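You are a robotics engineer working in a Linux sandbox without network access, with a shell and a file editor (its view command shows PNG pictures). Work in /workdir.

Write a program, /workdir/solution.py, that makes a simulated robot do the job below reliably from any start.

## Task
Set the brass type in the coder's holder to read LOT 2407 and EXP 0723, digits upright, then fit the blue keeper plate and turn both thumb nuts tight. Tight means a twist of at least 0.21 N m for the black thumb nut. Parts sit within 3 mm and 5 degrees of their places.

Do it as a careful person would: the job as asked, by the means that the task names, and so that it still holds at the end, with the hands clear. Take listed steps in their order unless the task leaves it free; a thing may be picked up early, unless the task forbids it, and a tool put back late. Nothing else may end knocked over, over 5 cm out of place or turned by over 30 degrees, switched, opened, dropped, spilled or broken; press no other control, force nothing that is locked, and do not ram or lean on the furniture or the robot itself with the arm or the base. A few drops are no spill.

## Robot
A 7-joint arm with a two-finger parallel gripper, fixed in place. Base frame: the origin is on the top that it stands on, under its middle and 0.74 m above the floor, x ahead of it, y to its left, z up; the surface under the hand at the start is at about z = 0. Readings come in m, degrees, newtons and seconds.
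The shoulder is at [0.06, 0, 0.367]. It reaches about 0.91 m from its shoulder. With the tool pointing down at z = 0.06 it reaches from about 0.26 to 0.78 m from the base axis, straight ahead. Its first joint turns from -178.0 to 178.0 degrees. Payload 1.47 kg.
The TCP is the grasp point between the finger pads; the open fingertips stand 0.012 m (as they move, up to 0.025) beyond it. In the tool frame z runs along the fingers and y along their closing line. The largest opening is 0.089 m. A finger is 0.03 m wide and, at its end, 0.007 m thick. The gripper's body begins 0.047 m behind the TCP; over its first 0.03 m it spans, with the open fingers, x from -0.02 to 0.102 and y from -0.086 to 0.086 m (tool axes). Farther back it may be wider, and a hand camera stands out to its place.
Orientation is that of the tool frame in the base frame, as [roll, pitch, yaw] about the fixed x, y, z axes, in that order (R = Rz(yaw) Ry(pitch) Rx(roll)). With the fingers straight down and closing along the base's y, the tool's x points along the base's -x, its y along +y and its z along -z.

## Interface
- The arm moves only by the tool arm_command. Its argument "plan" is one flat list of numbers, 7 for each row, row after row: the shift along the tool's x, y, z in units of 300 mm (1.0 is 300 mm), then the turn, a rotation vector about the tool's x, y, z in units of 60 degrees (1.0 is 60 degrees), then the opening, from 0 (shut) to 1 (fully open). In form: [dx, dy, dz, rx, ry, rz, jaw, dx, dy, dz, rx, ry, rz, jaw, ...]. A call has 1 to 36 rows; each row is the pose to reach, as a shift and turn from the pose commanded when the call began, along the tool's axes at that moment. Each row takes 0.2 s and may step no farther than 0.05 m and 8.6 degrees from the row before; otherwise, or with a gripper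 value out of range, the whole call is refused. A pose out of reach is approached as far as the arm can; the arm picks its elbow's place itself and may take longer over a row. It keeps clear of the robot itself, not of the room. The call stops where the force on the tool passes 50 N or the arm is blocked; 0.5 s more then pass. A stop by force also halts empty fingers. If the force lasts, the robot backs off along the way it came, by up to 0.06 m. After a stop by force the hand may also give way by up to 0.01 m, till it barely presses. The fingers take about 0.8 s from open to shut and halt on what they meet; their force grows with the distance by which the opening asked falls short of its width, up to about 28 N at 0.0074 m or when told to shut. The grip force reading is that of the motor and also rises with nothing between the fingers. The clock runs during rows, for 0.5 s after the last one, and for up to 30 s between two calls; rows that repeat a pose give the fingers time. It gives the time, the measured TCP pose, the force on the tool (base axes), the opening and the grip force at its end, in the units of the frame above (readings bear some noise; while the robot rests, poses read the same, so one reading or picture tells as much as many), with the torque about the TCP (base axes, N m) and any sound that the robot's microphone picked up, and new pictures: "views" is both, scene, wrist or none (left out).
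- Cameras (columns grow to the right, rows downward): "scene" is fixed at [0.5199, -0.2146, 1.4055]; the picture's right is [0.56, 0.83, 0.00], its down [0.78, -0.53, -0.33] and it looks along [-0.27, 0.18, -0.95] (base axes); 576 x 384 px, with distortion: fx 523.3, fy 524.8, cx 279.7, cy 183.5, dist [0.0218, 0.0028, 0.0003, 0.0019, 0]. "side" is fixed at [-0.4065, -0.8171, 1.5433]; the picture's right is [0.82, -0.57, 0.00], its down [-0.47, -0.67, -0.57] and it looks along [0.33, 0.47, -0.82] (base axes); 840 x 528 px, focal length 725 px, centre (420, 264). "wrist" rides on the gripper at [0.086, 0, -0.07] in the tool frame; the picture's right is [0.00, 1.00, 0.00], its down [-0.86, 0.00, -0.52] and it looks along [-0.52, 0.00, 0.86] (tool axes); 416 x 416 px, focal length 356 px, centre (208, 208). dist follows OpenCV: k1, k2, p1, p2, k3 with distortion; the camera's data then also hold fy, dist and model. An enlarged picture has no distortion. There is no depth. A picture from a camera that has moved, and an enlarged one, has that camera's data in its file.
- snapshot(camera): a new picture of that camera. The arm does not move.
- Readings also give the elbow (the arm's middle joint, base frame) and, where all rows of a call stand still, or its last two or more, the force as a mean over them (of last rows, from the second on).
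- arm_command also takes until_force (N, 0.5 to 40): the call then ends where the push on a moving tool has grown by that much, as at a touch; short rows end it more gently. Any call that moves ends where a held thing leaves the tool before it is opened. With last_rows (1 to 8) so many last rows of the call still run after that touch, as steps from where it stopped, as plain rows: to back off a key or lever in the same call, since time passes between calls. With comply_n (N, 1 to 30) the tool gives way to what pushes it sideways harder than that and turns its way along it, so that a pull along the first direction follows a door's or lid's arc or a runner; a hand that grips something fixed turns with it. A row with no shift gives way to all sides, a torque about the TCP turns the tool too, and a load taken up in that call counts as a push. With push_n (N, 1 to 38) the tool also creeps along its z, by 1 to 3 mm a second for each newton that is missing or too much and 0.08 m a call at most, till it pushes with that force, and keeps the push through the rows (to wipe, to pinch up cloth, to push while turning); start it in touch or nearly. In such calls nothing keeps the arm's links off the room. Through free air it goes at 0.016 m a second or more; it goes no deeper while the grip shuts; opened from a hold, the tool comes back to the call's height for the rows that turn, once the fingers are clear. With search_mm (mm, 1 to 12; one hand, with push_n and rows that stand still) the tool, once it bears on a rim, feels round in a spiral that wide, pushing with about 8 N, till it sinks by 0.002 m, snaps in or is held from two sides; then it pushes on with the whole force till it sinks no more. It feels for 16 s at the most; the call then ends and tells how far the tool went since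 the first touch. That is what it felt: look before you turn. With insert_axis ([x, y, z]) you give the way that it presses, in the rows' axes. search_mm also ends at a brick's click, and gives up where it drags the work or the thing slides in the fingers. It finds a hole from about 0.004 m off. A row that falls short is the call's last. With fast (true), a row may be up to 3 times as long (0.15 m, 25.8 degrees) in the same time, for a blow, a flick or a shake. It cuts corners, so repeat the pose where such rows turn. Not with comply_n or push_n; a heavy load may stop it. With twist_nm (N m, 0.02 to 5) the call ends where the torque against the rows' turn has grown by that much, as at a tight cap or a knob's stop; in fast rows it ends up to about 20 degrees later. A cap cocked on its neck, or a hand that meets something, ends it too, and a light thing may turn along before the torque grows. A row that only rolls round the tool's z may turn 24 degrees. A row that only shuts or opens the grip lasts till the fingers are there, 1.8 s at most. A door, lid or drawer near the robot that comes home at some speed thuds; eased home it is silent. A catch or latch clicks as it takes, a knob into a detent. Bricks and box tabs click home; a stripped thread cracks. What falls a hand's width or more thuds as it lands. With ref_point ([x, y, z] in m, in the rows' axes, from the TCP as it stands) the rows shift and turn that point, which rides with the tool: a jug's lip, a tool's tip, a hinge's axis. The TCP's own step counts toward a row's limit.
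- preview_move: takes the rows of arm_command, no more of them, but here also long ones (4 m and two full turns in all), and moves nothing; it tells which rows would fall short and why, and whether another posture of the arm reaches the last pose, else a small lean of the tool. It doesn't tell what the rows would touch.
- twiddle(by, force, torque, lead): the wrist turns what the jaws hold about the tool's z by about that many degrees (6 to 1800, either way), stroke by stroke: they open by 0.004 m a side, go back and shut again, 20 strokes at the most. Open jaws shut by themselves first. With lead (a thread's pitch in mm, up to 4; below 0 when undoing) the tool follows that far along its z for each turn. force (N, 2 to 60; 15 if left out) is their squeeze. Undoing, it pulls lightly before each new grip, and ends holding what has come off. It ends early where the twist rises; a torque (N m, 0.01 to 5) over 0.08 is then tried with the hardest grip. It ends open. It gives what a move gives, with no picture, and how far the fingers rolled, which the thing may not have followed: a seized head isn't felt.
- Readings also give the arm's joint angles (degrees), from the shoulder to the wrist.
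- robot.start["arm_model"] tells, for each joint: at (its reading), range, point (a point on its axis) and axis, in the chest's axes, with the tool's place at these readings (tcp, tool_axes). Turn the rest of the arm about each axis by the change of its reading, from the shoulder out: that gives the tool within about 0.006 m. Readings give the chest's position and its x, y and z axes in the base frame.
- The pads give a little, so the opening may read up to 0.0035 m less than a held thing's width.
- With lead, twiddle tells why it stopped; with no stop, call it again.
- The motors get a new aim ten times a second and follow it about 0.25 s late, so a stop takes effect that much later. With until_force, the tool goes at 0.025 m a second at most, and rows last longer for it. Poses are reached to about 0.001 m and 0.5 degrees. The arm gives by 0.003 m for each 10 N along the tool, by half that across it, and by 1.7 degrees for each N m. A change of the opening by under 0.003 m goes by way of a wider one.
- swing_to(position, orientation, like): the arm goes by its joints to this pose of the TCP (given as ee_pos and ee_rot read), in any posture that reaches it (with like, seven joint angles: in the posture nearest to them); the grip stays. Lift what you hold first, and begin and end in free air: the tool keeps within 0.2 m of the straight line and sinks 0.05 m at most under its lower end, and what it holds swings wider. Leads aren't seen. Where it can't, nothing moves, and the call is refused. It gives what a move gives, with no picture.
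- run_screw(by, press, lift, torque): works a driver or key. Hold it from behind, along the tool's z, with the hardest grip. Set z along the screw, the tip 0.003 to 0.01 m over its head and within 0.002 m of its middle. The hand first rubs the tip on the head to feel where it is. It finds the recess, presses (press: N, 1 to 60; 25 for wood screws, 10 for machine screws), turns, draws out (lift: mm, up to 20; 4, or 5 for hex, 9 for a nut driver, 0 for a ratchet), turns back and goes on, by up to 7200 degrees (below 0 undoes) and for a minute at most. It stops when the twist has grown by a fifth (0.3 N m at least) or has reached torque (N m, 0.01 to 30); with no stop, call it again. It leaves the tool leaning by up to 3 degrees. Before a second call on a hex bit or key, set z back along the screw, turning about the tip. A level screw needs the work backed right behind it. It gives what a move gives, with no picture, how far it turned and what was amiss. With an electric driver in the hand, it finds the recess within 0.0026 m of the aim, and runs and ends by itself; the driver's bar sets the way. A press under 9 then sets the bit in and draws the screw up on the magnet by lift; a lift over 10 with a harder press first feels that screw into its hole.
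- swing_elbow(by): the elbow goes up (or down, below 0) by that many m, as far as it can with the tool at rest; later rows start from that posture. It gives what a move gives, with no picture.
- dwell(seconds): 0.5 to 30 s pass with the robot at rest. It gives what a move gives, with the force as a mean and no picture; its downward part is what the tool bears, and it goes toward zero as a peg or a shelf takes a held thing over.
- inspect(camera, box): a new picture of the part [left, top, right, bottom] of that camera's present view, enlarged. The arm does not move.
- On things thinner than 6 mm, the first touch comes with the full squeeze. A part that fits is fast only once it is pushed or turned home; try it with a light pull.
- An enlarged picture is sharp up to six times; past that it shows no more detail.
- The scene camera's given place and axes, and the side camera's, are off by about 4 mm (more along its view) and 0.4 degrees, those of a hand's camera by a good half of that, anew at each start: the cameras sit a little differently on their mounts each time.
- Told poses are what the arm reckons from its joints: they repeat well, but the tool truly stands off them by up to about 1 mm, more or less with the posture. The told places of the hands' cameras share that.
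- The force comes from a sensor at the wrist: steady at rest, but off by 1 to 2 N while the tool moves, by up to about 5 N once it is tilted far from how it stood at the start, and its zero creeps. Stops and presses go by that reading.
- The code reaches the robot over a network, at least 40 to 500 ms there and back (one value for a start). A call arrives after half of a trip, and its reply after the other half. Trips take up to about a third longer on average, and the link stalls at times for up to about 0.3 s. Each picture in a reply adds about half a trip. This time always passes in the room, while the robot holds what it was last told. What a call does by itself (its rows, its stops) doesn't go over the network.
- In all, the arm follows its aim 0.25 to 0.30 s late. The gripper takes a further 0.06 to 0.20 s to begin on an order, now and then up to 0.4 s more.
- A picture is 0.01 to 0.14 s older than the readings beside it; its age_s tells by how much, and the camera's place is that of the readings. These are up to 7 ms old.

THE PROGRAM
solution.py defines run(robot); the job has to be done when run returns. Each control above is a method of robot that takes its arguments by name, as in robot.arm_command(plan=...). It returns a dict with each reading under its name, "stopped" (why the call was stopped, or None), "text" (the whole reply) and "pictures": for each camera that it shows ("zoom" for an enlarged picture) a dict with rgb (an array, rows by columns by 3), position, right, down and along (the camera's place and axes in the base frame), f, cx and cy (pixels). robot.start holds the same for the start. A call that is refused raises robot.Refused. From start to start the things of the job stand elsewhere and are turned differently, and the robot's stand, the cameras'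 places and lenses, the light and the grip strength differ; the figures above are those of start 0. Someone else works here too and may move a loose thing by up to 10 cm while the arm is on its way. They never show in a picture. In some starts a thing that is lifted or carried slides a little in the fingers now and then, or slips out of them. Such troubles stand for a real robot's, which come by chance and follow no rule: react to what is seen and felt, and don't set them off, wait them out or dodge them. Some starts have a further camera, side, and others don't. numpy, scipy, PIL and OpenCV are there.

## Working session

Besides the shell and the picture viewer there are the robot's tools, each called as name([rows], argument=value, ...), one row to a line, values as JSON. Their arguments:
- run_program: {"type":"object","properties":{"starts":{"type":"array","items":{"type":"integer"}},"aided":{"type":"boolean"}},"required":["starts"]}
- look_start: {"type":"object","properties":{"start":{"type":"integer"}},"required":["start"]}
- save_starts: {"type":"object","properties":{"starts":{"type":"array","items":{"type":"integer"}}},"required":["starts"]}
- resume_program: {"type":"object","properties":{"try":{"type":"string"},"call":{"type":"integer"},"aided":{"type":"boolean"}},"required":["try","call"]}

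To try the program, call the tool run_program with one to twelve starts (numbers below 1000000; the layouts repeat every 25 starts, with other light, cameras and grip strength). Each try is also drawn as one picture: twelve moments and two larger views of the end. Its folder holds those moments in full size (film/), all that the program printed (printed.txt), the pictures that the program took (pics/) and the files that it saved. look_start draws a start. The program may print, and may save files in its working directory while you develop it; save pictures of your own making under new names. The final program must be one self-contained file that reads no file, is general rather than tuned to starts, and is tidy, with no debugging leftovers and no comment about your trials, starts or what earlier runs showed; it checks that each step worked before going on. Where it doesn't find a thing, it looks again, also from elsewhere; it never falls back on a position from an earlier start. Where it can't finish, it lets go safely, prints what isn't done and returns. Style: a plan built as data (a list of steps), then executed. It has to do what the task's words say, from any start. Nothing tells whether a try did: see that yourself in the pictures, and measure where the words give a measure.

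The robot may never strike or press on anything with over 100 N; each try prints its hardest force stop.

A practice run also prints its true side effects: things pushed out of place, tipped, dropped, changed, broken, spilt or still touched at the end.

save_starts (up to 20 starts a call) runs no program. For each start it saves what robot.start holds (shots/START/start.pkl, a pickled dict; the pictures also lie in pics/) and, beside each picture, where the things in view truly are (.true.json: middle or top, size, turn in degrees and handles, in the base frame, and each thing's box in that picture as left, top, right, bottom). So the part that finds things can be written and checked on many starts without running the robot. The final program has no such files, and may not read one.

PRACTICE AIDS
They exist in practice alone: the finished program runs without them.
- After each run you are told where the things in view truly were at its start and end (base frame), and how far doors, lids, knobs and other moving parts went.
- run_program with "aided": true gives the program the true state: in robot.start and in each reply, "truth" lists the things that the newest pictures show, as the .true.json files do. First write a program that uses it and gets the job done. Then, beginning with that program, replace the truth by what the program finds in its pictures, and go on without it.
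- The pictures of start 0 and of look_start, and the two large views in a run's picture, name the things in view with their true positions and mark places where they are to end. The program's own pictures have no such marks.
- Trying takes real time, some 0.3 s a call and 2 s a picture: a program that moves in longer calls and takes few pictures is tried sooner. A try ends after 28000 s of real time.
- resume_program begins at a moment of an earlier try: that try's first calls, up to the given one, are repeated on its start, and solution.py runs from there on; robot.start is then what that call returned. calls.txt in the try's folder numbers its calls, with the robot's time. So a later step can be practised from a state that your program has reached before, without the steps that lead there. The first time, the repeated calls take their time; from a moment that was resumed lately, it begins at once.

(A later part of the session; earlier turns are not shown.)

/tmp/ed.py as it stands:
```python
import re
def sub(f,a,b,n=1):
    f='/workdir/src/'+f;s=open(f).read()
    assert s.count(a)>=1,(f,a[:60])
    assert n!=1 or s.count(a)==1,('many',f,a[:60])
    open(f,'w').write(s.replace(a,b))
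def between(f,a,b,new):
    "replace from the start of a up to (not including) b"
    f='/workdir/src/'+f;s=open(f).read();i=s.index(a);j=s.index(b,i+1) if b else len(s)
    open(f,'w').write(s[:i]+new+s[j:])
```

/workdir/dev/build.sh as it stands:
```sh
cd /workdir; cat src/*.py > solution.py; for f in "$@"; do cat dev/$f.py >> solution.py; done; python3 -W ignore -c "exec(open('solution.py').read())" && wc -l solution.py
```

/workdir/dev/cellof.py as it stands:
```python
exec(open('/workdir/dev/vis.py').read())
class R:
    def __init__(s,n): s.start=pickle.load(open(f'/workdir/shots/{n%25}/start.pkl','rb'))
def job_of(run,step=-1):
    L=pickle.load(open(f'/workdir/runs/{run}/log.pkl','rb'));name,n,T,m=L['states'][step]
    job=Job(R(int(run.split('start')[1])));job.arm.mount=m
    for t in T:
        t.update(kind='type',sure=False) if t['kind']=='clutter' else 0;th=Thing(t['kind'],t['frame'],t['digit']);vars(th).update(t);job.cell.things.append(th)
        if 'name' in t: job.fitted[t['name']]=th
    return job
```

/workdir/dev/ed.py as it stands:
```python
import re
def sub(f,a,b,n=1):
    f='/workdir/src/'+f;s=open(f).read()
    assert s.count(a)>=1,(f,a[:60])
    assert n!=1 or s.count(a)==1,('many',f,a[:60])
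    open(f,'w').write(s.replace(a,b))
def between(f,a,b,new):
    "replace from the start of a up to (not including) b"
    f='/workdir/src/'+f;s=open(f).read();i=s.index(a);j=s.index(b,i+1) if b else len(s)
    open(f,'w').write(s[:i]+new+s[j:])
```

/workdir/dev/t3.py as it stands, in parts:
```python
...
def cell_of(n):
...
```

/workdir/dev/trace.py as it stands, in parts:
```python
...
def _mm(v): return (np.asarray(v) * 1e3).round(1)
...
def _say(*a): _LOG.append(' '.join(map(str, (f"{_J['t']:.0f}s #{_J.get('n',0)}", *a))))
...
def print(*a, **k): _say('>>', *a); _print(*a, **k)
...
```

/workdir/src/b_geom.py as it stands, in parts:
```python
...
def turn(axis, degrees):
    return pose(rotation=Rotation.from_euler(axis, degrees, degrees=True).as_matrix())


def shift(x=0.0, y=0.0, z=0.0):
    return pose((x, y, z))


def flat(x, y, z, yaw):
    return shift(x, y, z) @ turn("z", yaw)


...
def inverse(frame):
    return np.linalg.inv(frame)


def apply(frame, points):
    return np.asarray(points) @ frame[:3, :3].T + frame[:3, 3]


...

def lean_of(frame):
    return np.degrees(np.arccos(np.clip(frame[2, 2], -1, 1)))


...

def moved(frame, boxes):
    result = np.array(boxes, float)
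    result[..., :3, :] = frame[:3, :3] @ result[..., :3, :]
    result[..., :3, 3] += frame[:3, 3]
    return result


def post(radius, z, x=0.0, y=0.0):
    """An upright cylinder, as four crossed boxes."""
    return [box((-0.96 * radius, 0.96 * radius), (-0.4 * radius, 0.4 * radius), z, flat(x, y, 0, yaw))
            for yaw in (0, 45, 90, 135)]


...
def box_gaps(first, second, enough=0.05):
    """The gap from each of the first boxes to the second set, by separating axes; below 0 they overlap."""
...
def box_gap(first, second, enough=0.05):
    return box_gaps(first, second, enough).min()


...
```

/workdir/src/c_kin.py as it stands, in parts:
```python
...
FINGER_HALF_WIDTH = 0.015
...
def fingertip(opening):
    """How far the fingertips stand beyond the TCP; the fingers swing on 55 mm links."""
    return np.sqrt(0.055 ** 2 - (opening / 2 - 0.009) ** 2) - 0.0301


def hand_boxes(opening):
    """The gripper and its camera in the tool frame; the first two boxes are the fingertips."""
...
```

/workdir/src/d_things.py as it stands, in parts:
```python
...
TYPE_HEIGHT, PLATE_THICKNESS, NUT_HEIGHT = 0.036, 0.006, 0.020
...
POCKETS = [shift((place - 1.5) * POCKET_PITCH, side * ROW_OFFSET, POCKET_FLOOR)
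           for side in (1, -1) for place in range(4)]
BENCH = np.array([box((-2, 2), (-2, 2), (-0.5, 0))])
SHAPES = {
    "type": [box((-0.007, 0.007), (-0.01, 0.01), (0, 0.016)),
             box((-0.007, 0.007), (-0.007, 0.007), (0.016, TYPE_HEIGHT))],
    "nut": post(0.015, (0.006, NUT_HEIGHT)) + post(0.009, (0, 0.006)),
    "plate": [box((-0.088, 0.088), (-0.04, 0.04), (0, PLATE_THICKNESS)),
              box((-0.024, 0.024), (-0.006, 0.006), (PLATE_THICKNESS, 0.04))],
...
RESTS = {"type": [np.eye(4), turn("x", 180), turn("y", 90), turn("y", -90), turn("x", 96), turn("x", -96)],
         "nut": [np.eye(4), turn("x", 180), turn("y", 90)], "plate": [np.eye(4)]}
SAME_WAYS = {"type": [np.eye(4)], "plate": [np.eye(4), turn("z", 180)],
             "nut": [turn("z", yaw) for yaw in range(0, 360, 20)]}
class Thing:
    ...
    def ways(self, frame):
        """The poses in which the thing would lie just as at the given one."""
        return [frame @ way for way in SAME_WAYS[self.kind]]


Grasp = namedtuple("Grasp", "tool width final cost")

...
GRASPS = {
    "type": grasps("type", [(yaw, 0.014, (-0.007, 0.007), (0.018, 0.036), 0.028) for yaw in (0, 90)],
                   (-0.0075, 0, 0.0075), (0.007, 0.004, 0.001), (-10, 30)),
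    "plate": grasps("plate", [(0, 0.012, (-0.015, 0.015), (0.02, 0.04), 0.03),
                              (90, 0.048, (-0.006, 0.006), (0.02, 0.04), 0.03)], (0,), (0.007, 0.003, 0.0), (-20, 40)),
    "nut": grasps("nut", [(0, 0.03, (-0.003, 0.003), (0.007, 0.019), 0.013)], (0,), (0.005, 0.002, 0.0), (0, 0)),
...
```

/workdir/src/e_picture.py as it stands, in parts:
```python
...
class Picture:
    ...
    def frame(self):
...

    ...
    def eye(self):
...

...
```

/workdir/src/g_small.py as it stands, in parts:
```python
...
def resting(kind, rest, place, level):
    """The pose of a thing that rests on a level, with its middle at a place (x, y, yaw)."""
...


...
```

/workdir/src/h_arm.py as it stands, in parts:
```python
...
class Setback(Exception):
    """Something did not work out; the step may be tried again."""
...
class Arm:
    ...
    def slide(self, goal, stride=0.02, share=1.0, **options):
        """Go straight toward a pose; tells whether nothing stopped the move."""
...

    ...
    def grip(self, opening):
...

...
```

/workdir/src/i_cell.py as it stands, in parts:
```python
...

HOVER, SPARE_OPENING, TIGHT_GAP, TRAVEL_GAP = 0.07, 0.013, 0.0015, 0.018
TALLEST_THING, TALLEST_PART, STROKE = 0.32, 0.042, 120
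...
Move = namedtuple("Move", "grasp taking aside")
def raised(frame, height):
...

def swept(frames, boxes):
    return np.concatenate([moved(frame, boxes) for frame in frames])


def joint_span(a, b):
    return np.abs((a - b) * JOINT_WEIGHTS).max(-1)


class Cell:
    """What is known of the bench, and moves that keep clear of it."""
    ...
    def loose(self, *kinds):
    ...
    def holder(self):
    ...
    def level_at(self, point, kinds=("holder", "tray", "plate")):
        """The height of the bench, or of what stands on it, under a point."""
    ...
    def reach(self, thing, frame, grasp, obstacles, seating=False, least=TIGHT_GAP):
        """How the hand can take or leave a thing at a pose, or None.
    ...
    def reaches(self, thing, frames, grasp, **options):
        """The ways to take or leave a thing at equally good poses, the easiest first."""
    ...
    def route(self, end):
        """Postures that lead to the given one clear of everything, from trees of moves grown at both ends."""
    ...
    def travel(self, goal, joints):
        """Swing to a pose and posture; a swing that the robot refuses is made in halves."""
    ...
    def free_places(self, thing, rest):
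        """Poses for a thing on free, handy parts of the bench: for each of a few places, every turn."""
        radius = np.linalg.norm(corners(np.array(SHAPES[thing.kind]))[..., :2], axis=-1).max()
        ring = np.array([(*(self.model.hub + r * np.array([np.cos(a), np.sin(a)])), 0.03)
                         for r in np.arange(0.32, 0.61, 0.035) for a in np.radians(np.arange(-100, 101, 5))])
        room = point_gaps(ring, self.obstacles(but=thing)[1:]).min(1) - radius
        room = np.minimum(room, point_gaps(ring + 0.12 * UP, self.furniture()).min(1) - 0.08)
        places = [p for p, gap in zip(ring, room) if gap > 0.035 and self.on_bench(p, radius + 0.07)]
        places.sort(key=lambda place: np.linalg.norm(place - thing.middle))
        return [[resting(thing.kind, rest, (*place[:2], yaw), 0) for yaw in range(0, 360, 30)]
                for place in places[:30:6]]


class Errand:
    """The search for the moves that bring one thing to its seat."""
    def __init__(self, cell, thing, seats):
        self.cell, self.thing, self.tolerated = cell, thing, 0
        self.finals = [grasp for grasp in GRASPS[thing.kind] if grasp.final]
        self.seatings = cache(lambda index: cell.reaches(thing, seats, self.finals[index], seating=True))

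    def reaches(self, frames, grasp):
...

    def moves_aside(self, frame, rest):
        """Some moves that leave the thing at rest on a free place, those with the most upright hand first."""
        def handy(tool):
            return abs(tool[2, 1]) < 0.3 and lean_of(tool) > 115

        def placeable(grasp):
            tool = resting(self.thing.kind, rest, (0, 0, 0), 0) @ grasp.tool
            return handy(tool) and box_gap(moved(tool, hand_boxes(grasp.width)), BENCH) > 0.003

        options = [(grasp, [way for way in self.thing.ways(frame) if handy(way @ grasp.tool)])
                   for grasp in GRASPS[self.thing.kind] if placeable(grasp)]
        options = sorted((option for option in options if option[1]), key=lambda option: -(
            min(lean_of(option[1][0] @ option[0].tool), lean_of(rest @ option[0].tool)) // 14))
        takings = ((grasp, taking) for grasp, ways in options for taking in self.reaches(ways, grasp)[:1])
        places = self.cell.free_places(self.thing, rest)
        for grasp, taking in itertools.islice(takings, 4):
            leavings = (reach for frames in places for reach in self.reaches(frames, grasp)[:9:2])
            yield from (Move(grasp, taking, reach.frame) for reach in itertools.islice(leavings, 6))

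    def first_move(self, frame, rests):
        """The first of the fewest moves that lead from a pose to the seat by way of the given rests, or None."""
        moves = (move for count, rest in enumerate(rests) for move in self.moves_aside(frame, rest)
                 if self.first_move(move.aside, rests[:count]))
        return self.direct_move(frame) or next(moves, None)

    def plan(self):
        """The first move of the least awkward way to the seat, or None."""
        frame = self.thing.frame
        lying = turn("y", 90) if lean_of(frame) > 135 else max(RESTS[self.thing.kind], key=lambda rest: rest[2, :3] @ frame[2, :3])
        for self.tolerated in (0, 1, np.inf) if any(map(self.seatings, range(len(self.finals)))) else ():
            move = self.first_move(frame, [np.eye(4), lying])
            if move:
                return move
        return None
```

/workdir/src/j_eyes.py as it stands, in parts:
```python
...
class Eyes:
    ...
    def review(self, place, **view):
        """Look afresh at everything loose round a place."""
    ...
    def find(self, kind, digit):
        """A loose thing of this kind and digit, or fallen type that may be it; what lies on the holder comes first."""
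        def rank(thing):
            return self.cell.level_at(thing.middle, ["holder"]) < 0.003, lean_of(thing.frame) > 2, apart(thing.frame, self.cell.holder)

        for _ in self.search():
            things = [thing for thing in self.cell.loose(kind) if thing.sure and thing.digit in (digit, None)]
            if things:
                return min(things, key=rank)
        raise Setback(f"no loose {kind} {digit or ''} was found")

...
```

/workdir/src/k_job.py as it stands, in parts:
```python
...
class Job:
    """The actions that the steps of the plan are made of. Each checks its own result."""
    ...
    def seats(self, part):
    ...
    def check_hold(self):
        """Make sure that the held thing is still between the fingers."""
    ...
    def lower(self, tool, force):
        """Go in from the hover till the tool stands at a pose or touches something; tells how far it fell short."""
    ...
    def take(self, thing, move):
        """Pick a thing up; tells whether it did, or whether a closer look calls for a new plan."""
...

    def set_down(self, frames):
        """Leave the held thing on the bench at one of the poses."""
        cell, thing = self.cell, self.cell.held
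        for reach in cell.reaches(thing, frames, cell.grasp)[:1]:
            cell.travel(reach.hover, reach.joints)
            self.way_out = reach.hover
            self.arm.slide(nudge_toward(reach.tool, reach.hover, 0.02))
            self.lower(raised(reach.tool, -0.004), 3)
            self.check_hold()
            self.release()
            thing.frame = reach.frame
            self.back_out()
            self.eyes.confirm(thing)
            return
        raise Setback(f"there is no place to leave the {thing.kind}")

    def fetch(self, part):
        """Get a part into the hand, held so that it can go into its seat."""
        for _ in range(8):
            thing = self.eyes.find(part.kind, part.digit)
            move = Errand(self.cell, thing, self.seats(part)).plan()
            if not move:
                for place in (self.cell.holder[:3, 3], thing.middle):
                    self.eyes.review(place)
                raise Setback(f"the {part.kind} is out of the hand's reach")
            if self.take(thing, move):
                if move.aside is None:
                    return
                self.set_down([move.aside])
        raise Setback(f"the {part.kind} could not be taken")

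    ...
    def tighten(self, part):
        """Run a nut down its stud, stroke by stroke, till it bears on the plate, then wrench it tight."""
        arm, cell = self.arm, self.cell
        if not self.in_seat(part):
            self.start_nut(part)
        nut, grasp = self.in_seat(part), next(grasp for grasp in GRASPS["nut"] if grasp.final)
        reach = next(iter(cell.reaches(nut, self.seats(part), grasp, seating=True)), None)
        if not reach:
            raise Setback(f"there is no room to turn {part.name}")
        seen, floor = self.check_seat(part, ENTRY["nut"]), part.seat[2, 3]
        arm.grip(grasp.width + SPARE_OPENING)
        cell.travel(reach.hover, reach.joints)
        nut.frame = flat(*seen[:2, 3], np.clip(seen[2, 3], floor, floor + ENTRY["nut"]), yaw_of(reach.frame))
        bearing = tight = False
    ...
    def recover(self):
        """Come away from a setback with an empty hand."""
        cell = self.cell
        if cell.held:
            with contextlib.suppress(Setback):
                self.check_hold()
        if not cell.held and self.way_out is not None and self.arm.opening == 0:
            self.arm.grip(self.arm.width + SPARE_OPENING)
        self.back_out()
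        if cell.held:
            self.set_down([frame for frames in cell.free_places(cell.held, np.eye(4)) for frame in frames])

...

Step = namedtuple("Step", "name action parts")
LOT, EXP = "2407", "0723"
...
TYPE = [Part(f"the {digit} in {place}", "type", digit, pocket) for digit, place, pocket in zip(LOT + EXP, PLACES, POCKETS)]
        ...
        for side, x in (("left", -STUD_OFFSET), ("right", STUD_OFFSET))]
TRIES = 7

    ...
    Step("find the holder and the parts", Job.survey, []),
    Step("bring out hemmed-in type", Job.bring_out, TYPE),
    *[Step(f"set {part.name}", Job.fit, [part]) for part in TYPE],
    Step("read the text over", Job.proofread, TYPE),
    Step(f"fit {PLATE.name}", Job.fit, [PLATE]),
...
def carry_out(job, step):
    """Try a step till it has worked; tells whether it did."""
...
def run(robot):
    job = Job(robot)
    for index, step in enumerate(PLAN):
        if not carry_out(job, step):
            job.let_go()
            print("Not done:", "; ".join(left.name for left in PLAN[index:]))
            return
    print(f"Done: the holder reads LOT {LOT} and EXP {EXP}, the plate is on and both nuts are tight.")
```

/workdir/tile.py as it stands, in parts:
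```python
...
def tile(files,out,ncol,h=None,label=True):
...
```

```bash
cd /workdir; cat dev/t3.py; cat > /tmp/e.py <<'EOF'
exec(open('/workdir/dev/ed.py').read())
between('d_things.py','Grasp = namedtuple',None,'''Grasp = namedtuple("Grasp", "tool width cost")
Faces = namedtuple("Faces", "middle width across along")

# Pairs of faces to pinch, with y from one to the other. The first pair serves to seat the thing.
FACES = {
    "type": [Faces(shift(z=0.028), 0.014, (-0.007, 0.007), (-0.01, 0.008)),
             Faces(flat(0, 0, 0.022, 90), 0.014, (-0.007, 0.007), (-0.012, 0.014)),
             Faces(shift(z=0.008), 0.02, (-0.007, 0.007), (-0.008, 0.008)),
             Faces(shift(z=0.018) @ turn("x", 90), TYPE_HEIGHT, (-0.007, 0.007), (-0.007, 0.007))],
    "plate": [Faces(shift(z=0.03), 0.012, (-0.015, 0.015), (-0.01, 0.01)),
              Faces(flat(0, 0, 0.03, 90), 0.048, (-0.006, 0.006), (-0.01, 0.01))],
    "nut": [Faces(shift(z=0.013), 0.03, (-0.003, 0.003), (-0.006, 0.006))],
}


def hand_gaps(tools, opening, obstacles, count=4):
    """The gap between the first boxes of the hand and the obstacles, for each pose of the tool."""
    return box_gaps(swept(tools, hand_boxes(opening)[:count]), obstacles, 0.005).reshape(-1, count).min(1)


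def grasps(kind, faces, tilts, acrosses, depths):
    """Ways to pinch a pair of faces so that the pads cover enough of them, with the share left bare as cost."""
    points = [(a, 0, b) for a in np.linspace(*faces.across, 9) for b in np.linspace(*faces.along, 9)]
    tip, found = fingertip(faces.width), []
    for side, tilt in itertools.product((0, 180) if len(SAME_WAYS[kind]) == 1 else (0,), tilts):
        lean = turn("z", side) @ turn("x", 180) @ turn("y", tilt)
        x, _, z = apply(inverse(lean), points).T
        for across, depth in itertools.product(acrosses, depths):
            covered = np.mean((np.abs(x + across) < FINGER_HALF_WIDTH) & (z < depth))
            if covered >= 0.4:
                found.append(Grasp(faces.middle @ lean @ shift(-across, 0, depth - tip), faces.width, 1 - covered))
    gaps = hand_gaps([grasp.tool for grasp in found], faces.width + 0.003, np.array(SHAPES[kind]))
    return [grasp for grasp, gap in zip(found, gaps) if gap > 0.001]


@cache
def seating_grasps(kind):
    """The grasps with which a thing may be put into its seat, best first."""
    tilts, *offsets = {"type": (range(-10, 31, 10), (-0.0075, 0, 0.0075), (0.007, 0.004, 0.001)),
                       "plate": (range(-20, 41, 10), (0,), (0.007, 0.003, 0.0)),
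                       "nut": ((0,), (0,), (0.005, 0.002, 0.0))}[kind]
    found = [grasp._replace(cost=grasp.cost + abs(tilt) / 40 + (tilt < 0) / 4)
             for tilt in tilts for grasp in grasps(kind, FACES[kind][0], [tilt], *offsets)]
    return sorted(found, key=lambda grasp: grasp.cost)


@cache
def all_grasps(kind):
    """The grasps with which a thing may be moved or turned over."""
    return [grasp for faces in FACES[kind] for grasp in
            grasps(kind, faces, range(-180, 180, 10), np.arange(-0.012, 0.013, 0.003), np.arange(-0.002, 0.0085, 0.002))]
''')
sub('d_things.py','"nut": [np.eye(4), turn("x", 180), turn("y", 90)]','"nut": [np.eye(4), turn("x", 180), turn("y", 90), turn("y", 45)]')
sub('i_cell.py','''def swept(frames, boxes):
    return np.concatenate([moved(frame, boxes) for frame in frames])


''','')
sub('b_geom.py','''def post(radius''','''def swept(frames, boxes):
    """The boxes at each of the poses."""
    frames, result = np.reshape(frames, (-1, 1, 4, 4)), np.tile(boxes, (len(frames), 1, 1, 1))
    result[..., :3, :] = frames[..., :3, :3] @ result[..., :3, :]
    result[..., :3, 3] += frames[..., :3, 3]
    return result.reshape(-1, 4, 4)


def post(radius''')
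between('b_geom.py','def moved(','def swept(','')
sub('b_geom.py','def post(radius','''def moved(frame, boxes):
    return swept([frame], boxes)


def post(radius''')
sub('b_geom.py','''def lean_of(frame):
    return np.degrees(np.arccos(np.clip(frame[2, 2], -1, 1)))''','''def lean_of(frame):
    return np.degrees(np.arccos(np.clip(frame[..., 2, 2], -1, 1)))''')
sub('i_cell.py','self.finals = [grasp for grasp in GRASPS[thing.kind] if grasp.final]','self.finals = seating_grasps(thing.kind)')
between('i_cell.py','    def moves_aside(','    def first_move','''    def turning_grasps(self, frame, rest):
        """Pairs of a pose and a grasp that suit the thing both as it lies and at rest on the bench, best first."""
        def suiting(tools, obstacles):
            handy = np.flatnonzero((np.abs(tools[:, 2, 1]) < 0.45) & (lean_of(tools) > 115))
            gaps = np.full(len(tools), -1.0)
            for width in set(widths[handy]):
                which = handy[widths[handy] == width]
                gaps[which] = hand_gaps(tools[which], width + SPARE_OPENING, obstacles, 13)
            tilt = np.maximum(140 - lean_of(tools), 0) / 30 + (180 - lean_of(tools)) / 150 + 2 * np.abs(tools[:, 2, 1])
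            return np.where(gaps > TIGHT_GAP, tilt + (0.004 - np.minimum(gaps, 0.004)) * 150, np.inf)

        table, best = all_grasps(self.thing.kind), {}
        tools, widths, costs = (np.array(column) for column in zip(*table))
        costs = costs + 8 * widths + suiting(resting(self.thing.kind, rest, (0, 0, 0), 0) @ tools, BENCH)
        table, tools, widths, costs = (column[np.isfinite(costs)] for column in (np.arange(len(table)), tools, widths, costs))
        obstacles = self.cell.obstacles(but=self.thing)
        options = [(cost, index, way) for way in self.thing.ways(frame)
                   for cost, index in zip(costs + suiting(way @ tools, obstacles), table) if cost < np.inf]
        for _, index, way in sorted(options, key=lambda option: option[0]):
            grasp = all_grasps(self.thing.kind)[index]
            best.setdefault((grasp.width, *np.round((way @ grasp.tool)[:3, 1:3].ravel(), 1)), (way, grasp))
        return best.values()

    def moves_aside(self, frame, rest):
        """Some moves that leave the thing at rest on a free place."""
        takings = ((grasp, taking) for way, grasp in self.turning_grasps(frame, rest) for taking in self.reaches([way], grasp))
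        places = self.cell.free_places(self.thing, rest)
        for grasp, taking in itertools.islice(takings, 4):
            leavings = (reach for frames in places for reach in self.reaches(frames, grasp)[:9:2])
            yield from (Move(grasp, taking, reach.frame) for reach in itertools.islice(leavings, 6))

''')
between('i_cell.py','        frame = self.thing.frame\n        lying','        for self.tolerated','''        frame = self.thing.frame
        own = max(RESTS[self.thing.kind], key=lambda rest: rest[2, :3] @ frame[2, :3])
        rests = [np.eye(4), turn("y", 90), own] if lean_of(own) > 135 else [np.eye(4), own]
''')
sub('i_cell.py','self.first_move(frame, [np.eye(4), lying])','self.first_move(frame, rests)')
sub('k_job.py','next(grasp for grasp in GRASPS["nut"] if grasp.final)','seating_grasps("nut")[0]')
EOF
python3 /tmp/e.py
cat > dev/t15.py <<'EOF'
exec(open('/workdir/dev/cellof.py').read())
t=time.time()
for k in FACES: print(k,len(seating_grasps(k)),len(all_grasps(k)),round(time.time()-t,1))
job=job_of('023_start15');cell=job.cell
th=[t for t in cell.things if t.kind=='type' and t.digit is None][0]
t=time.time();E=Errand(cell,th,job.seats(TYPE[5]));m=E.plan();print(time.time()-t,E.tolerated)
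print(m.grasp,lean_of(m.taking.tool),m.aside,lean_of(m.aside@m.grasp.tool))
EOF
python3 -W ignore dev/t15.py
```

```text
import time;t0=time.time()
exec(open('/workdir/dev/vis.py').read());print('import',time.time()-t0,{k:(len(v),sum(g.final for g in v)) for k,v in GRASPS.items()})
names='zero one two three four five six seven eight'.split()
class R:pass
def cell_of(n):
    r=R();r.start=pickle.load(open(f'/workdir/shots/{n}/start.pkl','rb'));c=Cell(Arm(r));T=truths(n)
    Ps=[]
    for cam,p in r.start['pictures'].items():
        Ps.append(Picture(p,pose(p['position'],np.array([p['right'],p['down'],p['along']]).T),np.eye(4),STAND))
    for t in T:
        k={'brass':'type','black':'nut','leaflet':'leaflet'}.get(t['name'].split()[0]) or t['name'].split()[-1]
        F=flat(*t['centre'][:2],max(0,t['foot_top_z'][0]),t['yaw'])
        if k=='leaflet':F=F@shift(0,-.0965)
        if k=='type' and t['tilt']>50:F=resting('type',turn('x',96),(*t['centre'][:2],t['yaw']),0)
        c.things.append(Thing(k,F,str(names.index(t['name'].split()[-1])) if k=='type' else None))
    s,H,_=locate(Ps,HOLDER_PATTERN)
    if not c.all('leaflet'): c.things.append(Thing('leaflet',locate(Ps,LEAFLET_PATTERN)[1]))
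    L=c.all('leaflet')[0].frame
    H=flat(*H[:2,3],0,yaw_of(H)+180*(abs(wrap(yaw_of(H)-yaw_of(L)))>90))
    D=inverse(H)@L
    if not(.15<D[1,3]<.22 and abs(yaw_of(D))<9): H=flat(*apply(L,(0,-.185,0)),round(yaw_of(L)/45)*45);s=0
    c.things+=[Thing('holder',H),Thing('wall',H)];return c,s
def tl(g): return round(np.degrees(np.arcsin(g.tool[2,0])))
if __name__=='__main__':
  for n in map(int,sys.argv[1:]):
    c,s=cell_of(n);o=[];t0=time.time();H=c.holder
    steps=[('type',d,[H@P]) for d,P in zip('24070723',POCKETS)]+[('plate',None,[H@shift(z=.03)@w for w in SAME_WAYS['plate']])]+[('nut',None,[H@shift(x,0,.036)@w for w in SAME_WAYS['nut']]) for x in(-.072,.072)]
    for k,d,goals in steps[:8]:
        for th in c.loose('type'):
            m=th.digit==d and Errand(c,th,goals).plan()
            if m and m.aside is not None: o.append(f'out{d}:{tl(m.grasp)}'+'!'*m.taking.awkward);th.frame=m.aside
    c.arm.joints=np.array([0,-10,0,105,0,85,0.]);c.arm.width=.028
    for k,d,goals in steps:
        th=[t for t in c.loose(k) if t.digit==d]
        if not th:o.append('?');continue
        th=min(th,key=lambda t:apart(t.frame,H));w=''
        try:
            for i in range(3):
                m=Errand(c,th,goals).plan()
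                if not m: raise Setback('no move')
                g,r=m.grasp,m.taking;w+=f'{tl(g)}'+'!'*r.awkward+'F'*int(abs(r.joints[4])>70);w+='+'*(len(c.route(r.joints))-1);c.arm.joints=r.joints;c.arm.tool=r.hover
                c.held=th;c.grasp=g;r=c.reaches(th,goals if m.aside is None else [m.aside],g,seating=m.aside is None)[0];w+='^'*r.awkward+'f'*int(abs(r.joints[4])>70);w+='*'*(len(c.route(r.joints))-1);c.arm.joints=r.joints;c.arm.tool=r.hover;c.held=None;th.frame=r.frame
                if m.aside is None:break
                w+='>'
            else:w+='LOOP'
        except Setback as e: w+=f' FAIL {e} {th.frame[:2,3]}';c.held=None;th.frame=goals[0]
        th.placed=True;o.append(w)
    print(n,round(s,2),H[:2,3],' | '.join(o),round(time.time()-t0,1),flush=True)
type 86 10112 0.4
plate 20 1617 0.5
nut 3 1583 0.6
11.50564980506897 infTraceback (most recent call last):
  File "/workdir/dev/t15.py", line 7, in <module>
    print(m.grasp,lean_of(m.taking.tool),m.aside,lean_of(m.aside@m.grasp.tool))
          ^^^^^^^
AttributeError: 'NoneType' object has no attribute 'grasp'
```

```bash
cd /workdir; cat > dev/t15.py <<'EOF'
exec(open('/workdir/dev/cellof.py').read())
job=job_of('023_start15');cell=job.cell
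th=[t for t in cell.things if t.kind=='type' and t.digit is None][0]
print(th.frame, cell.holder)
E=Errand(cell,th,job.seats(TYPE[5]));E.tolerated=9
print([len(E.seatings(i)) for i in range(10)])
for rest in (np.eye(4),turn('y',-90),turn('y',90)):
    t=time.time();L=list(E.turning_grasps(th.frame,rest));print(len(L),time.time()-t)
    for way,g in L[:8]:
        print('  ',g.width,round(g.cost,2),round(180-lean_of(way@g.tool)),round(180-lean_of(rest@g.tool)),len(E.reaches([way],g)),[len(E.reaches(f,g)) for f in cell.free_places(th,rest)[:2]])
EOF
python3 -W ignore dev/t15.py
```

```text
[[-0.     -0.7195  0.6945  0.327 ]
 [ 0.     -0.6945 -0.7195  0.2626]
 [ 1.      0.      0.      0.007 ]
 [ 0.      0.      0.      1.    ]] [[ 1.      0.0016 -0.0001  0.5009]
 [-0.0016  1.     -0.      0.2244]
 [ 0.0001  0.      1.      0.0005]
 [ 0.      0.      0.      1.    ]]
[1, 0, 0, 0, 0, 1, 1, 0, 0, 0]
0 0.4104311466217041
23 0.11841464042663574
   0.02 0.33 0 0 1 [12, 12]
   0.02 0.33 0 0 1 [12, 12]
   0.02 0.38 10 10 1 [12, 12]
   0.02 0.38 10 10 1 [12, 12]
   0.02 0.51 10 10 1 [12, 12]
   0.02 0.51 10 10 1 [12, 12]
   0.02 0.51 20 20 1 [12, 12]
   0.02 0.51 20 20 1 [12, 12]
0 0.02368307113647461
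```

```bash
cd /workdir; cat > dev/t15.py <<'EOF'
exec(open('/workdir/dev/cellof.py').read())
def tab(kind,ra,rb):
    A=resting(kind,ra,(0,0,0),0);B=resting(kind,rb,(0,0,0),0)
    out={}
    for g in all_grasps(kind):
        a,b=A@g.tool,B@g.tool
        if abs(a[2,1])<.3 and abs(b[2,1])<.3 and lean_of(a)>105 and lean_of(b)>105:
            ga,gb=(hand_gaps([t],g.width+.013,BENCH,13)[0] for t in (a,b))
            k=(g.width,round(np.degrees(np.arcsin(a[2,0]))),round(np.degrees(np.arcsin(b[2,0]))))
            out.setdefault(k,[]).append((round(min(ga,gb)*1e3,1),round(1-g.cost,2)))
    print(kind,ra[2,:3].round(1),rb[2,:3].round(1))
    for k,v in sorted(out.items()):
        if max(v)[0]>0: print('  ',k,[(float(a),float(b)) for a,b in sorted(v)[::-1][:4]])
tab('type',turn('y',90),np.eye(4));tab('type',turn('x',96),np.eye(4));tab('nut',turn('x',180),turn('y',90));tab('nut',turn('y',90),np.eye(4))
print(fingertip(.014),fingertip(.03),len(hand_boxes(.02)))
EOF
python3 -W ignore dev/t15.py
```

```text
type [-1.  0.  0.] [0. 0. 1.]
   (0.014, -40, 50) [(1.3, 0.43), (-0.6, 0.44), (-2.5, 0.44), (-4.5, 0.44)]
   (0.014, 50, -40) [(1.2, 0.48), (0.2, 0.42), (-1.1, 0.56), (-2.1, 0.44)]
   (0.014, 60, -30) [(2.5, 0.47), (0.9, 0.48), (-0.1, 0.58), (-0.7, 0.44)]
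type [ 0.   1.  -0.1] [0. 0. 1.]
   (0.014, -36, 60) [(3.9, 0.41), (2.5, 0.48), (2.4, 0.49), (2.2, 0.41)]
   (0.014, -26, 70) [(2.9, 0.52), (1.6, 0.49), (1.2, 0.47), (1.1, 0.65)]
   (0.014, 56, -40) [(3.3, 0.41), (2.2, 0.48), (1.9, 0.43), (1.1, 0.57)]
   (0.014, 66, -30) [(3.4, 0.44), (3.1, 0.44), (2.3, 0.51), (1.7, 0.52)]
nut [ 0.  0. -1.] [-1.  0.  0.]
   (0.03, -40, 50) [(0.1, 0.49), (-0.9, 0.49), (-1.4, 0.69), (-1.8, 0.49)]
   (0.03, -30, 60) [(0.5, 0.49), (-0.6, 0.49), (-1.0, 0.49), (-1.3, 0.67)]
   (0.03, -20, 70) [(0.9, 0.49), (-0.2, 0.49), (-0.8, 0.49), (-1.0, 0.65)]
nut [-1.  0.  0.] [0. 0. 1.]
   (0.03, -40, 50) [(3.7, 0.49), (2.2, 0.73), (2.2, 0.49), (1.8, 0.49)]
   (0.03, -30, 60) [(4.9, 0.49), (3.4, 0.49), (3.2, 0.77), (3.2, 0.49)]
   (0.03, -20, 70) [(5.0, 0.41), (4.4, 0.63), (3.4, 0.47), (2.7, 0.75)]
0.024863624334645184 0.024571747731346582 13
```

```bash
cd /workdir; cat > /tmp/e.py <<'EOF'
exec(open('/workdir/dev/ed.py').read())
sub('d_things.py','def grasps(kind, faces, tilts, acrosses, depths):','def grasps(kind, faces, tilts, acrosses, depths, cover=0.4):')
sub('d_things.py','if covered >= 0.4:','if covered >= cover:')
sub('d_things.py','''    return [grasp for faces in FACES[kind] for grasp in
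            grasps(kind, faces, range(-180, 180, 10), np.arange(-0.012, 0.013, 0.003), np.arange(-0.002, 0.0085, 0.002))]''',
'''    offsets = np.linspace(-0.0125, 0.0125, 11), np.linspace(-0.0025, 0.008, 8)
    return [grasp for faces in FACES[kind] for grasp in grasps(kind, faces, range(-180, 180, 10), *offsets, cover=0.25)]''')
EOF
python3 /tmp/e.py; sed -i 's/B=resting(kind,rb,(0,0,0),0)/B=resting(kind,rb,(0,0,0),0.003)/; s/sorted(v)\[::-1\]\[:4\]/sorted(v)[::-1] if a>1.4 and b==max(bb for aa,bb in v if aa>=a)/' dev/t15.py; python3 -W ignore dev/t15.py
```

```text
type [-1.  0.  0.] [0. 0. 1.]
   (0.014, -40, 50) [(5.0, 0.28), (4.7, 0.28), (3.5, 0.37), (1.9, 0.43)]
   (0.014, -30, 60) [(5.0, 0.28), (4.3, 0.28), (3.0, 0.28), (1.8, 0.28)]
   (0.014, -20, 70) [(3.5, 0.31)]
   (0.014, 40, -50) []
   (0.014, 50, -40) [(4.9, 0.32), (3.9, 0.4), (2.9, 0.46), (2.0, 0.46)]
   (0.014, 60, -30) [(4.7, 0.31), (3.9, 0.37), (3.2, 0.42), (2.4, 0.49)]
   (0.014, 70, -20) []
   (0.02, -30, 60) []
   (0.02, -20, 70) []
   (0.02, 50, -40) []
   (0.02, 60, -30) [(2.0, 0.32)]
   (0.02, 70, -20) []
type [ 0.   1.  -0.1] [0. 0. 1.]
   (0.014, -36, 60) [(5.0, 0.28), (4.6, 0.36), (3.4, 0.43), (3.2, 0.43), (2.2, 0.51), (1.9, 0.52)]
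   (0.014, -26, 70) [(5.0, 0.36), (4.9, 0.4), (3.8, 0.44), (3.5, 0.49), (2.4, 0.56), (2.2, 0.59)]
   (0.014, 56, -40) [(5.0, 0.32), (4.8, 0.32), (4.1, 0.38), (3.3, 0.44), (2.5, 0.49), (1.6, 0.57)]
   (0.014, 66, -30) [(5.0, 0.42), (4.5, 0.44), (3.8, 0.52), (2.2, 0.53), (1.6, 0.6)]
nut [ 0.  0. -1.] [-1.  0.  0.]
   (0.03, -40, 50) [(3.3, 0.26), (2.5, 0.26), (2.2, 0.4), (1.5, 0.4)]
   (0.03, -30, 60) [(3.9, 0.28), (2.6, 0.42)]
   (0.03, -20, 70) [(3.6, 0.3), (2.7, 0.3), (2.6, 0.3), (2.1, 0.42), (2.1, 0.42), (1.6, 0.53)]
nut [-1.  0.  0.] [0. 0. 1.]
   (0.03, -40, 50) [(5.0, 0.38), (4.9, 0.56), (3.9, 0.73), (3.0, 0.88), (1.8, 0.95)]
   (0.03, -30, 60) [(5.0, 0.58), (5.0, 0.58), (4.7, 0.77), (3.7, 0.77), (3.6, 0.9), (2.4, 0.9), (2.3, 0.99)]
   (0.03, -20, 70) [(5.0, 0.73), (4.3, 0.79), (3.8, 0.94), (3.1, 1.0), (1.7, 1.0)]
0.024863624334645184 0.024571747731346582 13
```

```bash
cd /workdir; cat > /tmp/e.py <<'EOF'
exec(open('/workdir/dev/ed.py').read())
sub('d_things.py','faces.width + 0.003, np.array(SHAPES[kind]))','faces.width + 0.005, np.array(SHAPES[kind]))')
sub('d_things.py','if gap > 0.001]','if gap > 0.0018]')
sub('i_cell.py','HOVER, SPARE_OPENING, TIGHT_GAP, TRAVEL_GAP = 0.07, 0.013, 0.0015, 0.018','HOVER, SPARE_OPENING, TIGHT_GAP, TRAVEL_GAP, LEAVING_GAP = 0.07, 0.013, 0.0015, 0.018, 0.003')
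sub('i_cell.py','resting(thing.kind, rest, (*place[:2], yaw), 0) for','resting(thing.kind, rest, (*place[:2], yaw), LEAVING_GAP) for')
sub('i_cell.py','resting(self.thing.kind, rest, (0, 0, 0), 0) @ tools','resting(self.thing.kind, rest, (0, 0, 0), LEAVING_GAP) @ tools')
sub('i_cell.py','self.first_move(move.aside, rests[:count])','self.first_move(raised(move.aside, -LEAVING_GAP), rests[:count])')
sub('k_job.py','self.lower(raised(reach.tool, -0.004), 3)','self.lower(raised(reach.tool, -LEAVING_GAP - 0.004), 3)')
sub('k_job.py','            thing.frame = reach.frame\n','            thing.frame = raised(reach.frame, -LEAVING_GAP)\n')
sub('i_cell.py','(lean_of(tools) > 115))','(lean_of(tools) > 108))')
EOF
python3 /tmp/e.py; sed -i 's/;print(.import.,time.time()-t0.*$//' dev/t3.py; sed -i 's/th.frame=m.aside$/th.frame=raised(m.aside,-.003)/; s/c.held=None;th.frame=r.frame$/c.held=None;th.frame=raised(r.frame,-.003*(m.aside is not None))/' dev/t3.py
cat > dev/t16.py <<'EOF'
"random fallen poses: offline planner check. args: layouts"
import sys;A=list(map(int,sys.argv[1:]));__name__='x'
exec(open('/workdir/dev/t3.py').read())
for n in A:
    c,s=cell_of(n);H=c.holder;rng=np.random.default_rng(n);o=[]
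    cases=[('type',r) for r in (2,3,4,1)]+[('nut',1),('nut',2)]
    for k,ri in cases:
        L=[t for t in c.loose(k) if k=='nut' or t.digit in '24073'];th=L[rng.integers(len(L))];old=th.frame
        for _ in range(200):
            xy=old[:2,3]+rng.normal(0,.035,2);F=resting(k,RESTS[k][ri],(*xy,rng.uniform(0,360)),c.level_at(xy))
            if box_gap(moved(raised(F,.0005),SHAPES[k]),c.obstacles(but=th))>0:break
        th.frame=F;goals=[H@POCKETS[rng.integers(8)]] if k=='type' else [H@shift(.072,0,.036)@w for w in SAME_WAYS['nut']]
        c.arm.joints=np.array([0,-10,0,105,0,85,0.]);c.arm.width=.028;w=f'{k[0]}{ri}:';t0=time.time()
        try:
            for i in range(5):
                m=Errand(c,th,goals).plan()
                if not m: raise Setback('no move')
                g,r=m.grasp,m.taking;w+=f'{round(180-lean_of(r.tool))}'+'!'*r.awkward+'F'*int(abs(r.joints[4])>70);c.route(r.joints);c.arm.joints=r.joints;c.arm.tool=r.hover
                c.held=th;c.grasp=g;r=c.reaches(th,goals if m.aside is None else [m.aside],g,seating=m.aside is None)[0];w+='^'*r.awkward+'f'*int(abs(r.joints[4])>70);c.route(r.joints);c.arm.joints=r.joints;c.arm.tool=r.hover;c.held=None;th.frame=raised(r.frame,-.003)
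                if m.aside is None:break
                w+='>'
            else:w+='LOOP'
        except Setback as e: w+=f' FAIL {e} {th.frame[:3,3].round(3)} gap {box_gap(moved(F,SHAPES[k]),c.obstacles(but=th)[1:]):.3f}';c.held=None
        th.frame=old;o.append(w+f' {time.time()-t0:.0f}s')
    print(n,' | '.join(o),flush=True)
EOF
(OMP_NUM_THREADS=1 timeout 560 python3 -W ignore dev/t16.py $(seq 0 2 24) > /tmp/a.txt 2>&1 &  OMP_NUM_THREADS=1 timeout 560 python3 -W ignore dev/t16.py $(seq 1 2 24) > /tmp/b.txt 2>&1; wait); cat /tmp/a.txt /tmp/b.txt
```

```text
0 t2:50>20Ff 4s | t3:50>20 3s | t4:6>26>20Ff 6s | t1:0>30>30>20 9s | n1:40>50F>0 5s | n2:40>0 3s
2 t2:10>20>0 2s | t3:0>40>0 2s | t4:36>0 0s | t1:50F>50>0 1s | n1:40>40>0 4s | n2:53>0 2s
4 t2:0>40>10 5s | t3:0>50>10f 7s | t4:56>10 3s | t1:0>50>30>10 7s | n1:40>40F>0 6s | n2:40>0 3s
6 t2:50>0 1s | t3:50F>0 1s | t4:26f>0 2s | t1:0>20Ff>50>0 3s | n1:40>40F>0 6s | n2:0F>40>0 6s
8 t2:10F>50>0 2s | t3:50F>0 1s | t4:56>0 0s | t1:40>30F FAIL there is no clear way for the arm [0.391 0.065 0.007] gap -0.000 3s | n1:40F>40F>0 5s | n2:0>50>0 6s
10 t2:0>30F>0 3s | t3:0>20F>0 2s | t4:4>36>0 2s | t1:50F>40>0 2s | n1:40>30>0 6s | n2:40F>0 3s
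12 t2:50>0 1s | t3:20>20F>0 2s | t4:4>36F>0 2s | t1:20>50F FAIL there is no clear way for the arm [0.351 0.222 0.007] gap 0.050 5s | n1:40>50>0 6s | n2:0>40F>0 5s
14 t2:50F>0 1s | t3:0>20F>0 2s | t4:4>36>0 2s | t1:0>40Ff>30>0 5s | n1:40>40>0 5s | n2:40>0 3s
16 t2:50>0 1s | t3:10F>40F>0 2s | t4:14>26F>0 3s | t1:50f>50>0 2s | n1:40>40>0 5s | n2:40>0 2s
18 t2:50>0 1s | t3:0>30f>0 FAIL there is no clear way for the arm [0.367 0.177 0.   ] gap 0.021 3s | t4:26>0 0s | t1:50>40>0 1s | n1:40>50F>0 5s | n2:50F>0 2s
20 t2: FAIL no move [0.879 0.332 0.007] gap 0.050 2s | t3:50>0 0s | t4:54>36>0 1s | t1:0>20f>20f>0 3s | n1:40>40F>0 5s | n2:20F>40F>0 5s
22 t2: FAIL no move [0.164 0.471 0.011] gap -0.000 2s | t3:40>50>0 2s | t4:56F>0 0s | t1:20f>20f>0 1s | n1:40>50F>0 8s | n2:40>0 3s
24 t2:30>0 0s | t3:0>50>0 2s | t4:36>10 2s | t1:30F>50F>0 1s | n1:40>40F>0f 11s | n2:40>0f 7s
1 t2:20>0 3s | t3:20f>0 0s | t4:4>36>0 2s | t1:30>40F>0 2s | n1:40>50>0 5s | n2:40>0 3s
3 t2:30>0 1s | t3:50>0 1s | t4:44F>26F>10 4s | t1:0>50F>50>0 3s | n1:40>40F>0 5s | n2:40>0 3s
5 t2:50F>0 1s | t3:0>30f>0 2s | t4:34>26>0 1s | t1:50F>50>0 1s | n1:40>40F>0 5s | n2:50>0 3s
7 t2:30>20f>0 1s | t3:0>50F>0 2s | t4:4>56>0 2s | t1:20f FAIL there is no clear way for the arm [ 0.487 -0.062  0.036] gap 0.037 2s | n1:40>40F>0 5s | n2:40F>0 3s
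9 t2:0>30>0 2s | t3: FAIL no move [0.852 0.261 0.007] gap 0.050 2s | t4:4>36>0 1s | t1: FAIL no move [0.94  0.284 0.036] gap 0.050 2s | n1:40>40F>0 5s | n2:50>0 3s
11 t2:0>30>0 2s | t3:10>30F>0 2s | t4: FAIL no move [0.436 0.16  0.012] gap 0.011 2s | t1:30F>50F>20 6s | n1:40>40F>0 6s | n2:40>0 3s
13 t2:50>0 1s | t3:50>0 1s | t4:56F>0 1s | t1:0>30>50F>0 6s | n1:30>53F>0f 10s | n2:10>40F>0f 10s
15 t2:10F>50>0 2s | t3:0>50>0 2s | t4:56F>0 1s | t1:50>50F>0 3s | n1:40F>40>0 6s | n2:40>0 3s
17 t2:50>0 0s | t3:0>50>0 2s | t4:4>36F>0 2s | t1:0>50>50F>0 3s | n1:40F>30F>0 6s | n2:20F>0 3s
19 t2:0>20Ff>0 2s | t3:50>0 1s | t4:36>0 0s | t1:50>20>0 2s | n1:40>40F>0 5s | n2:30F>0 3s
21 t2:20>50>0 2s | t3:40F>0 1s | t4:36>0 0s | t1:50>40>0 2s | n1:50F>30F>0 5s | n2:0>50>0 5s
23 t2:0>50>0 2s | t3:10>50F>0 2s | t4:56>0 1s | t1:0>50>30F>0 3s | n1:40F>40>0 5s | n2:40>0 3s
```

```bash
cd /workdir; cat > /tmp/e.py <<'EOF'
exec(open('/workdir/dev/ed.py').read())
sub('j_eyes.py','''"""A loose thing of this kind and digit, or fallen type that may be it; what lies on the holder comes first."""''',
'''"""The loose things of this kind and digit, and fallen type that may be it; what lies on the holder comes first."""''')
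sub('j_eyes.py','return min(things, key=rank)','return sorted(things, key=rank)')
between('k_job.py','    def set_down(','            cell.travel(reach.hover','''    def set_down(self, *choices):
        """Leave the held thing at a pose out of the first list of poses that the hand can reach."""
        cell, thing = self.cell, self.cell.held
        for reach in (reach for frames in choices for reach in cell.reaches(thing, frames, cell.grasp)):
''')
between('k_job.py','        for _ in range(8):\n            thing = self.eyes.find','            if self.take(thing, move):','''        for _ in range(12):
            things = self.eyes.find(part.kind, part.digit)
            for thing in things:
                move = Errand(self.cell, thing, self.seats(part)).plan()
                if move:
                    break
            else:
                for place in (self.cell.holder[:3, 3], things[0].middle):
                    self.eyes.review(place)
                raise Setback(f"the {part.kind} is out of the hand's reach")
''')
sub('k_job.py','self.set_down([frame for frames in cell.free_places(cell.held, np.eye(4)) for frame in frames])',
'self.set_down(*(frames for rest in RESTS[cell.held.kind] for frames in cell.free_places(cell.held, rest)))')
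sub('k_job.py','''Step = namedtuple("Step", "name action parts")''','''Step = namedtuple("Step", "name action parts needed", defaults=[True])''')
sub('k_job.py','''    Step("bring out hemmed-in type", Job.bring_out, TYPE),
    *[Step(f"set {part.name}", Job.fit, [part]) for part in TYPE],
    Step("read the text over", Job.proofread, TYPE),''','''    Step("bring out hemmed-in type", Job.bring_out, TYPE, needed=False),
    *[Step(f"set {part.name}", Job.fit, [part], needed=False) for part in TYPE],
    Step("complete the text and read it over", Job.proofread, TYPE),''')
sub('k_job.py','if not carry_out(job, step):','if not carry_out(job, step) and step.needed:')
sub('k_job.py','TRIES = 7','TRIES = 8')
EOF
python3 /tmp/e.py
cat > dev/drop.py <<'EOF'


# ---- DROP HOOK (dev only)
_otake = Job.take
_D = {'n': {}, 'rng': None}
_MOST = {'type': 3, 'plate': 1, 'nut': 2}
def _take(s, thing, move):
    r = _otake(s, thing, move)
    if _D['rng'] is None: _D['rng'] = np.random.default_rng(int(abs(s.cell.holder[0, 3]) * 1e7))
    rng = _D['rng']; k = thing.kind
    if r and move.aside is None and _D['n'].get(k, 0) < _MOST[k] and rng.random() < {'type': .4, 'plate': .7, 'nut': .7}[k]:
        _D['n'][k] = _D['n'].get(k, 0) + 1
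        a = s.arm; home = a.tool
        tilt = {'type': rng.uniform(5, 22), 'plate': rng.uniform(0, 5), 'nut': rng.uniform(10, 35)}[k]
        a.slide(raised(a.tool, .01) @ turn('y', tilt) @ turn('x', rng.uniform(-8, 8) * (k != 'plate')))
        a.grip(move.grasp.width + .008); a.grip(0); _say('DROPPED', k, thing.digit, _mm(a.tool[:3, 3]))
        s.check_hold()
    return r
Job.take = _take
EOF
sh dev/build.sh trace drop; OMP_NUM_THREADS=1 python3 -W ignore dev/t3.py 0 3 4 16 18 | cut -c1-200
```

```text
1946 solution.py
0 0.62 [ 0.2749 -0.045 ] 0+ | 0 | 0+* | 0+* | 10++f* | 10+f* | 10++f* | 10+* | 10 | 0^f* | 0+ 18.1
3 0.83 [ 0.2725 -0.1375] out2:-20 | out0:-30 | out7:50 | 0 | 0+* | 0+* | 0+* | 10++** | 0f* | 0+++** | 0+* | 0+** | 0f** | 0+ 12.5
4 0.82 [ 0.276  -0.0513] 0+ | 0 | 0* | 0+* | 10F+f* | 10++f** | 10+f* | 10++* | 10 | 0^f*** | 0+ 16.9
16 0.84 [ 0.5136 -0.2027] out0:-80 | out0:70 | 0 | 0* | 0F++** | 0 | 0++* | 0++** | 0 | 10 | 20+* | 0 | 0 6.9
18 0.88 [ 0.225  -0.1956] 30+++** | 10++*>0* | 0+* | 0* | 10++** | 0* | 0+* | 0+* | 0 | 0^f* | 0+ 10.3
```

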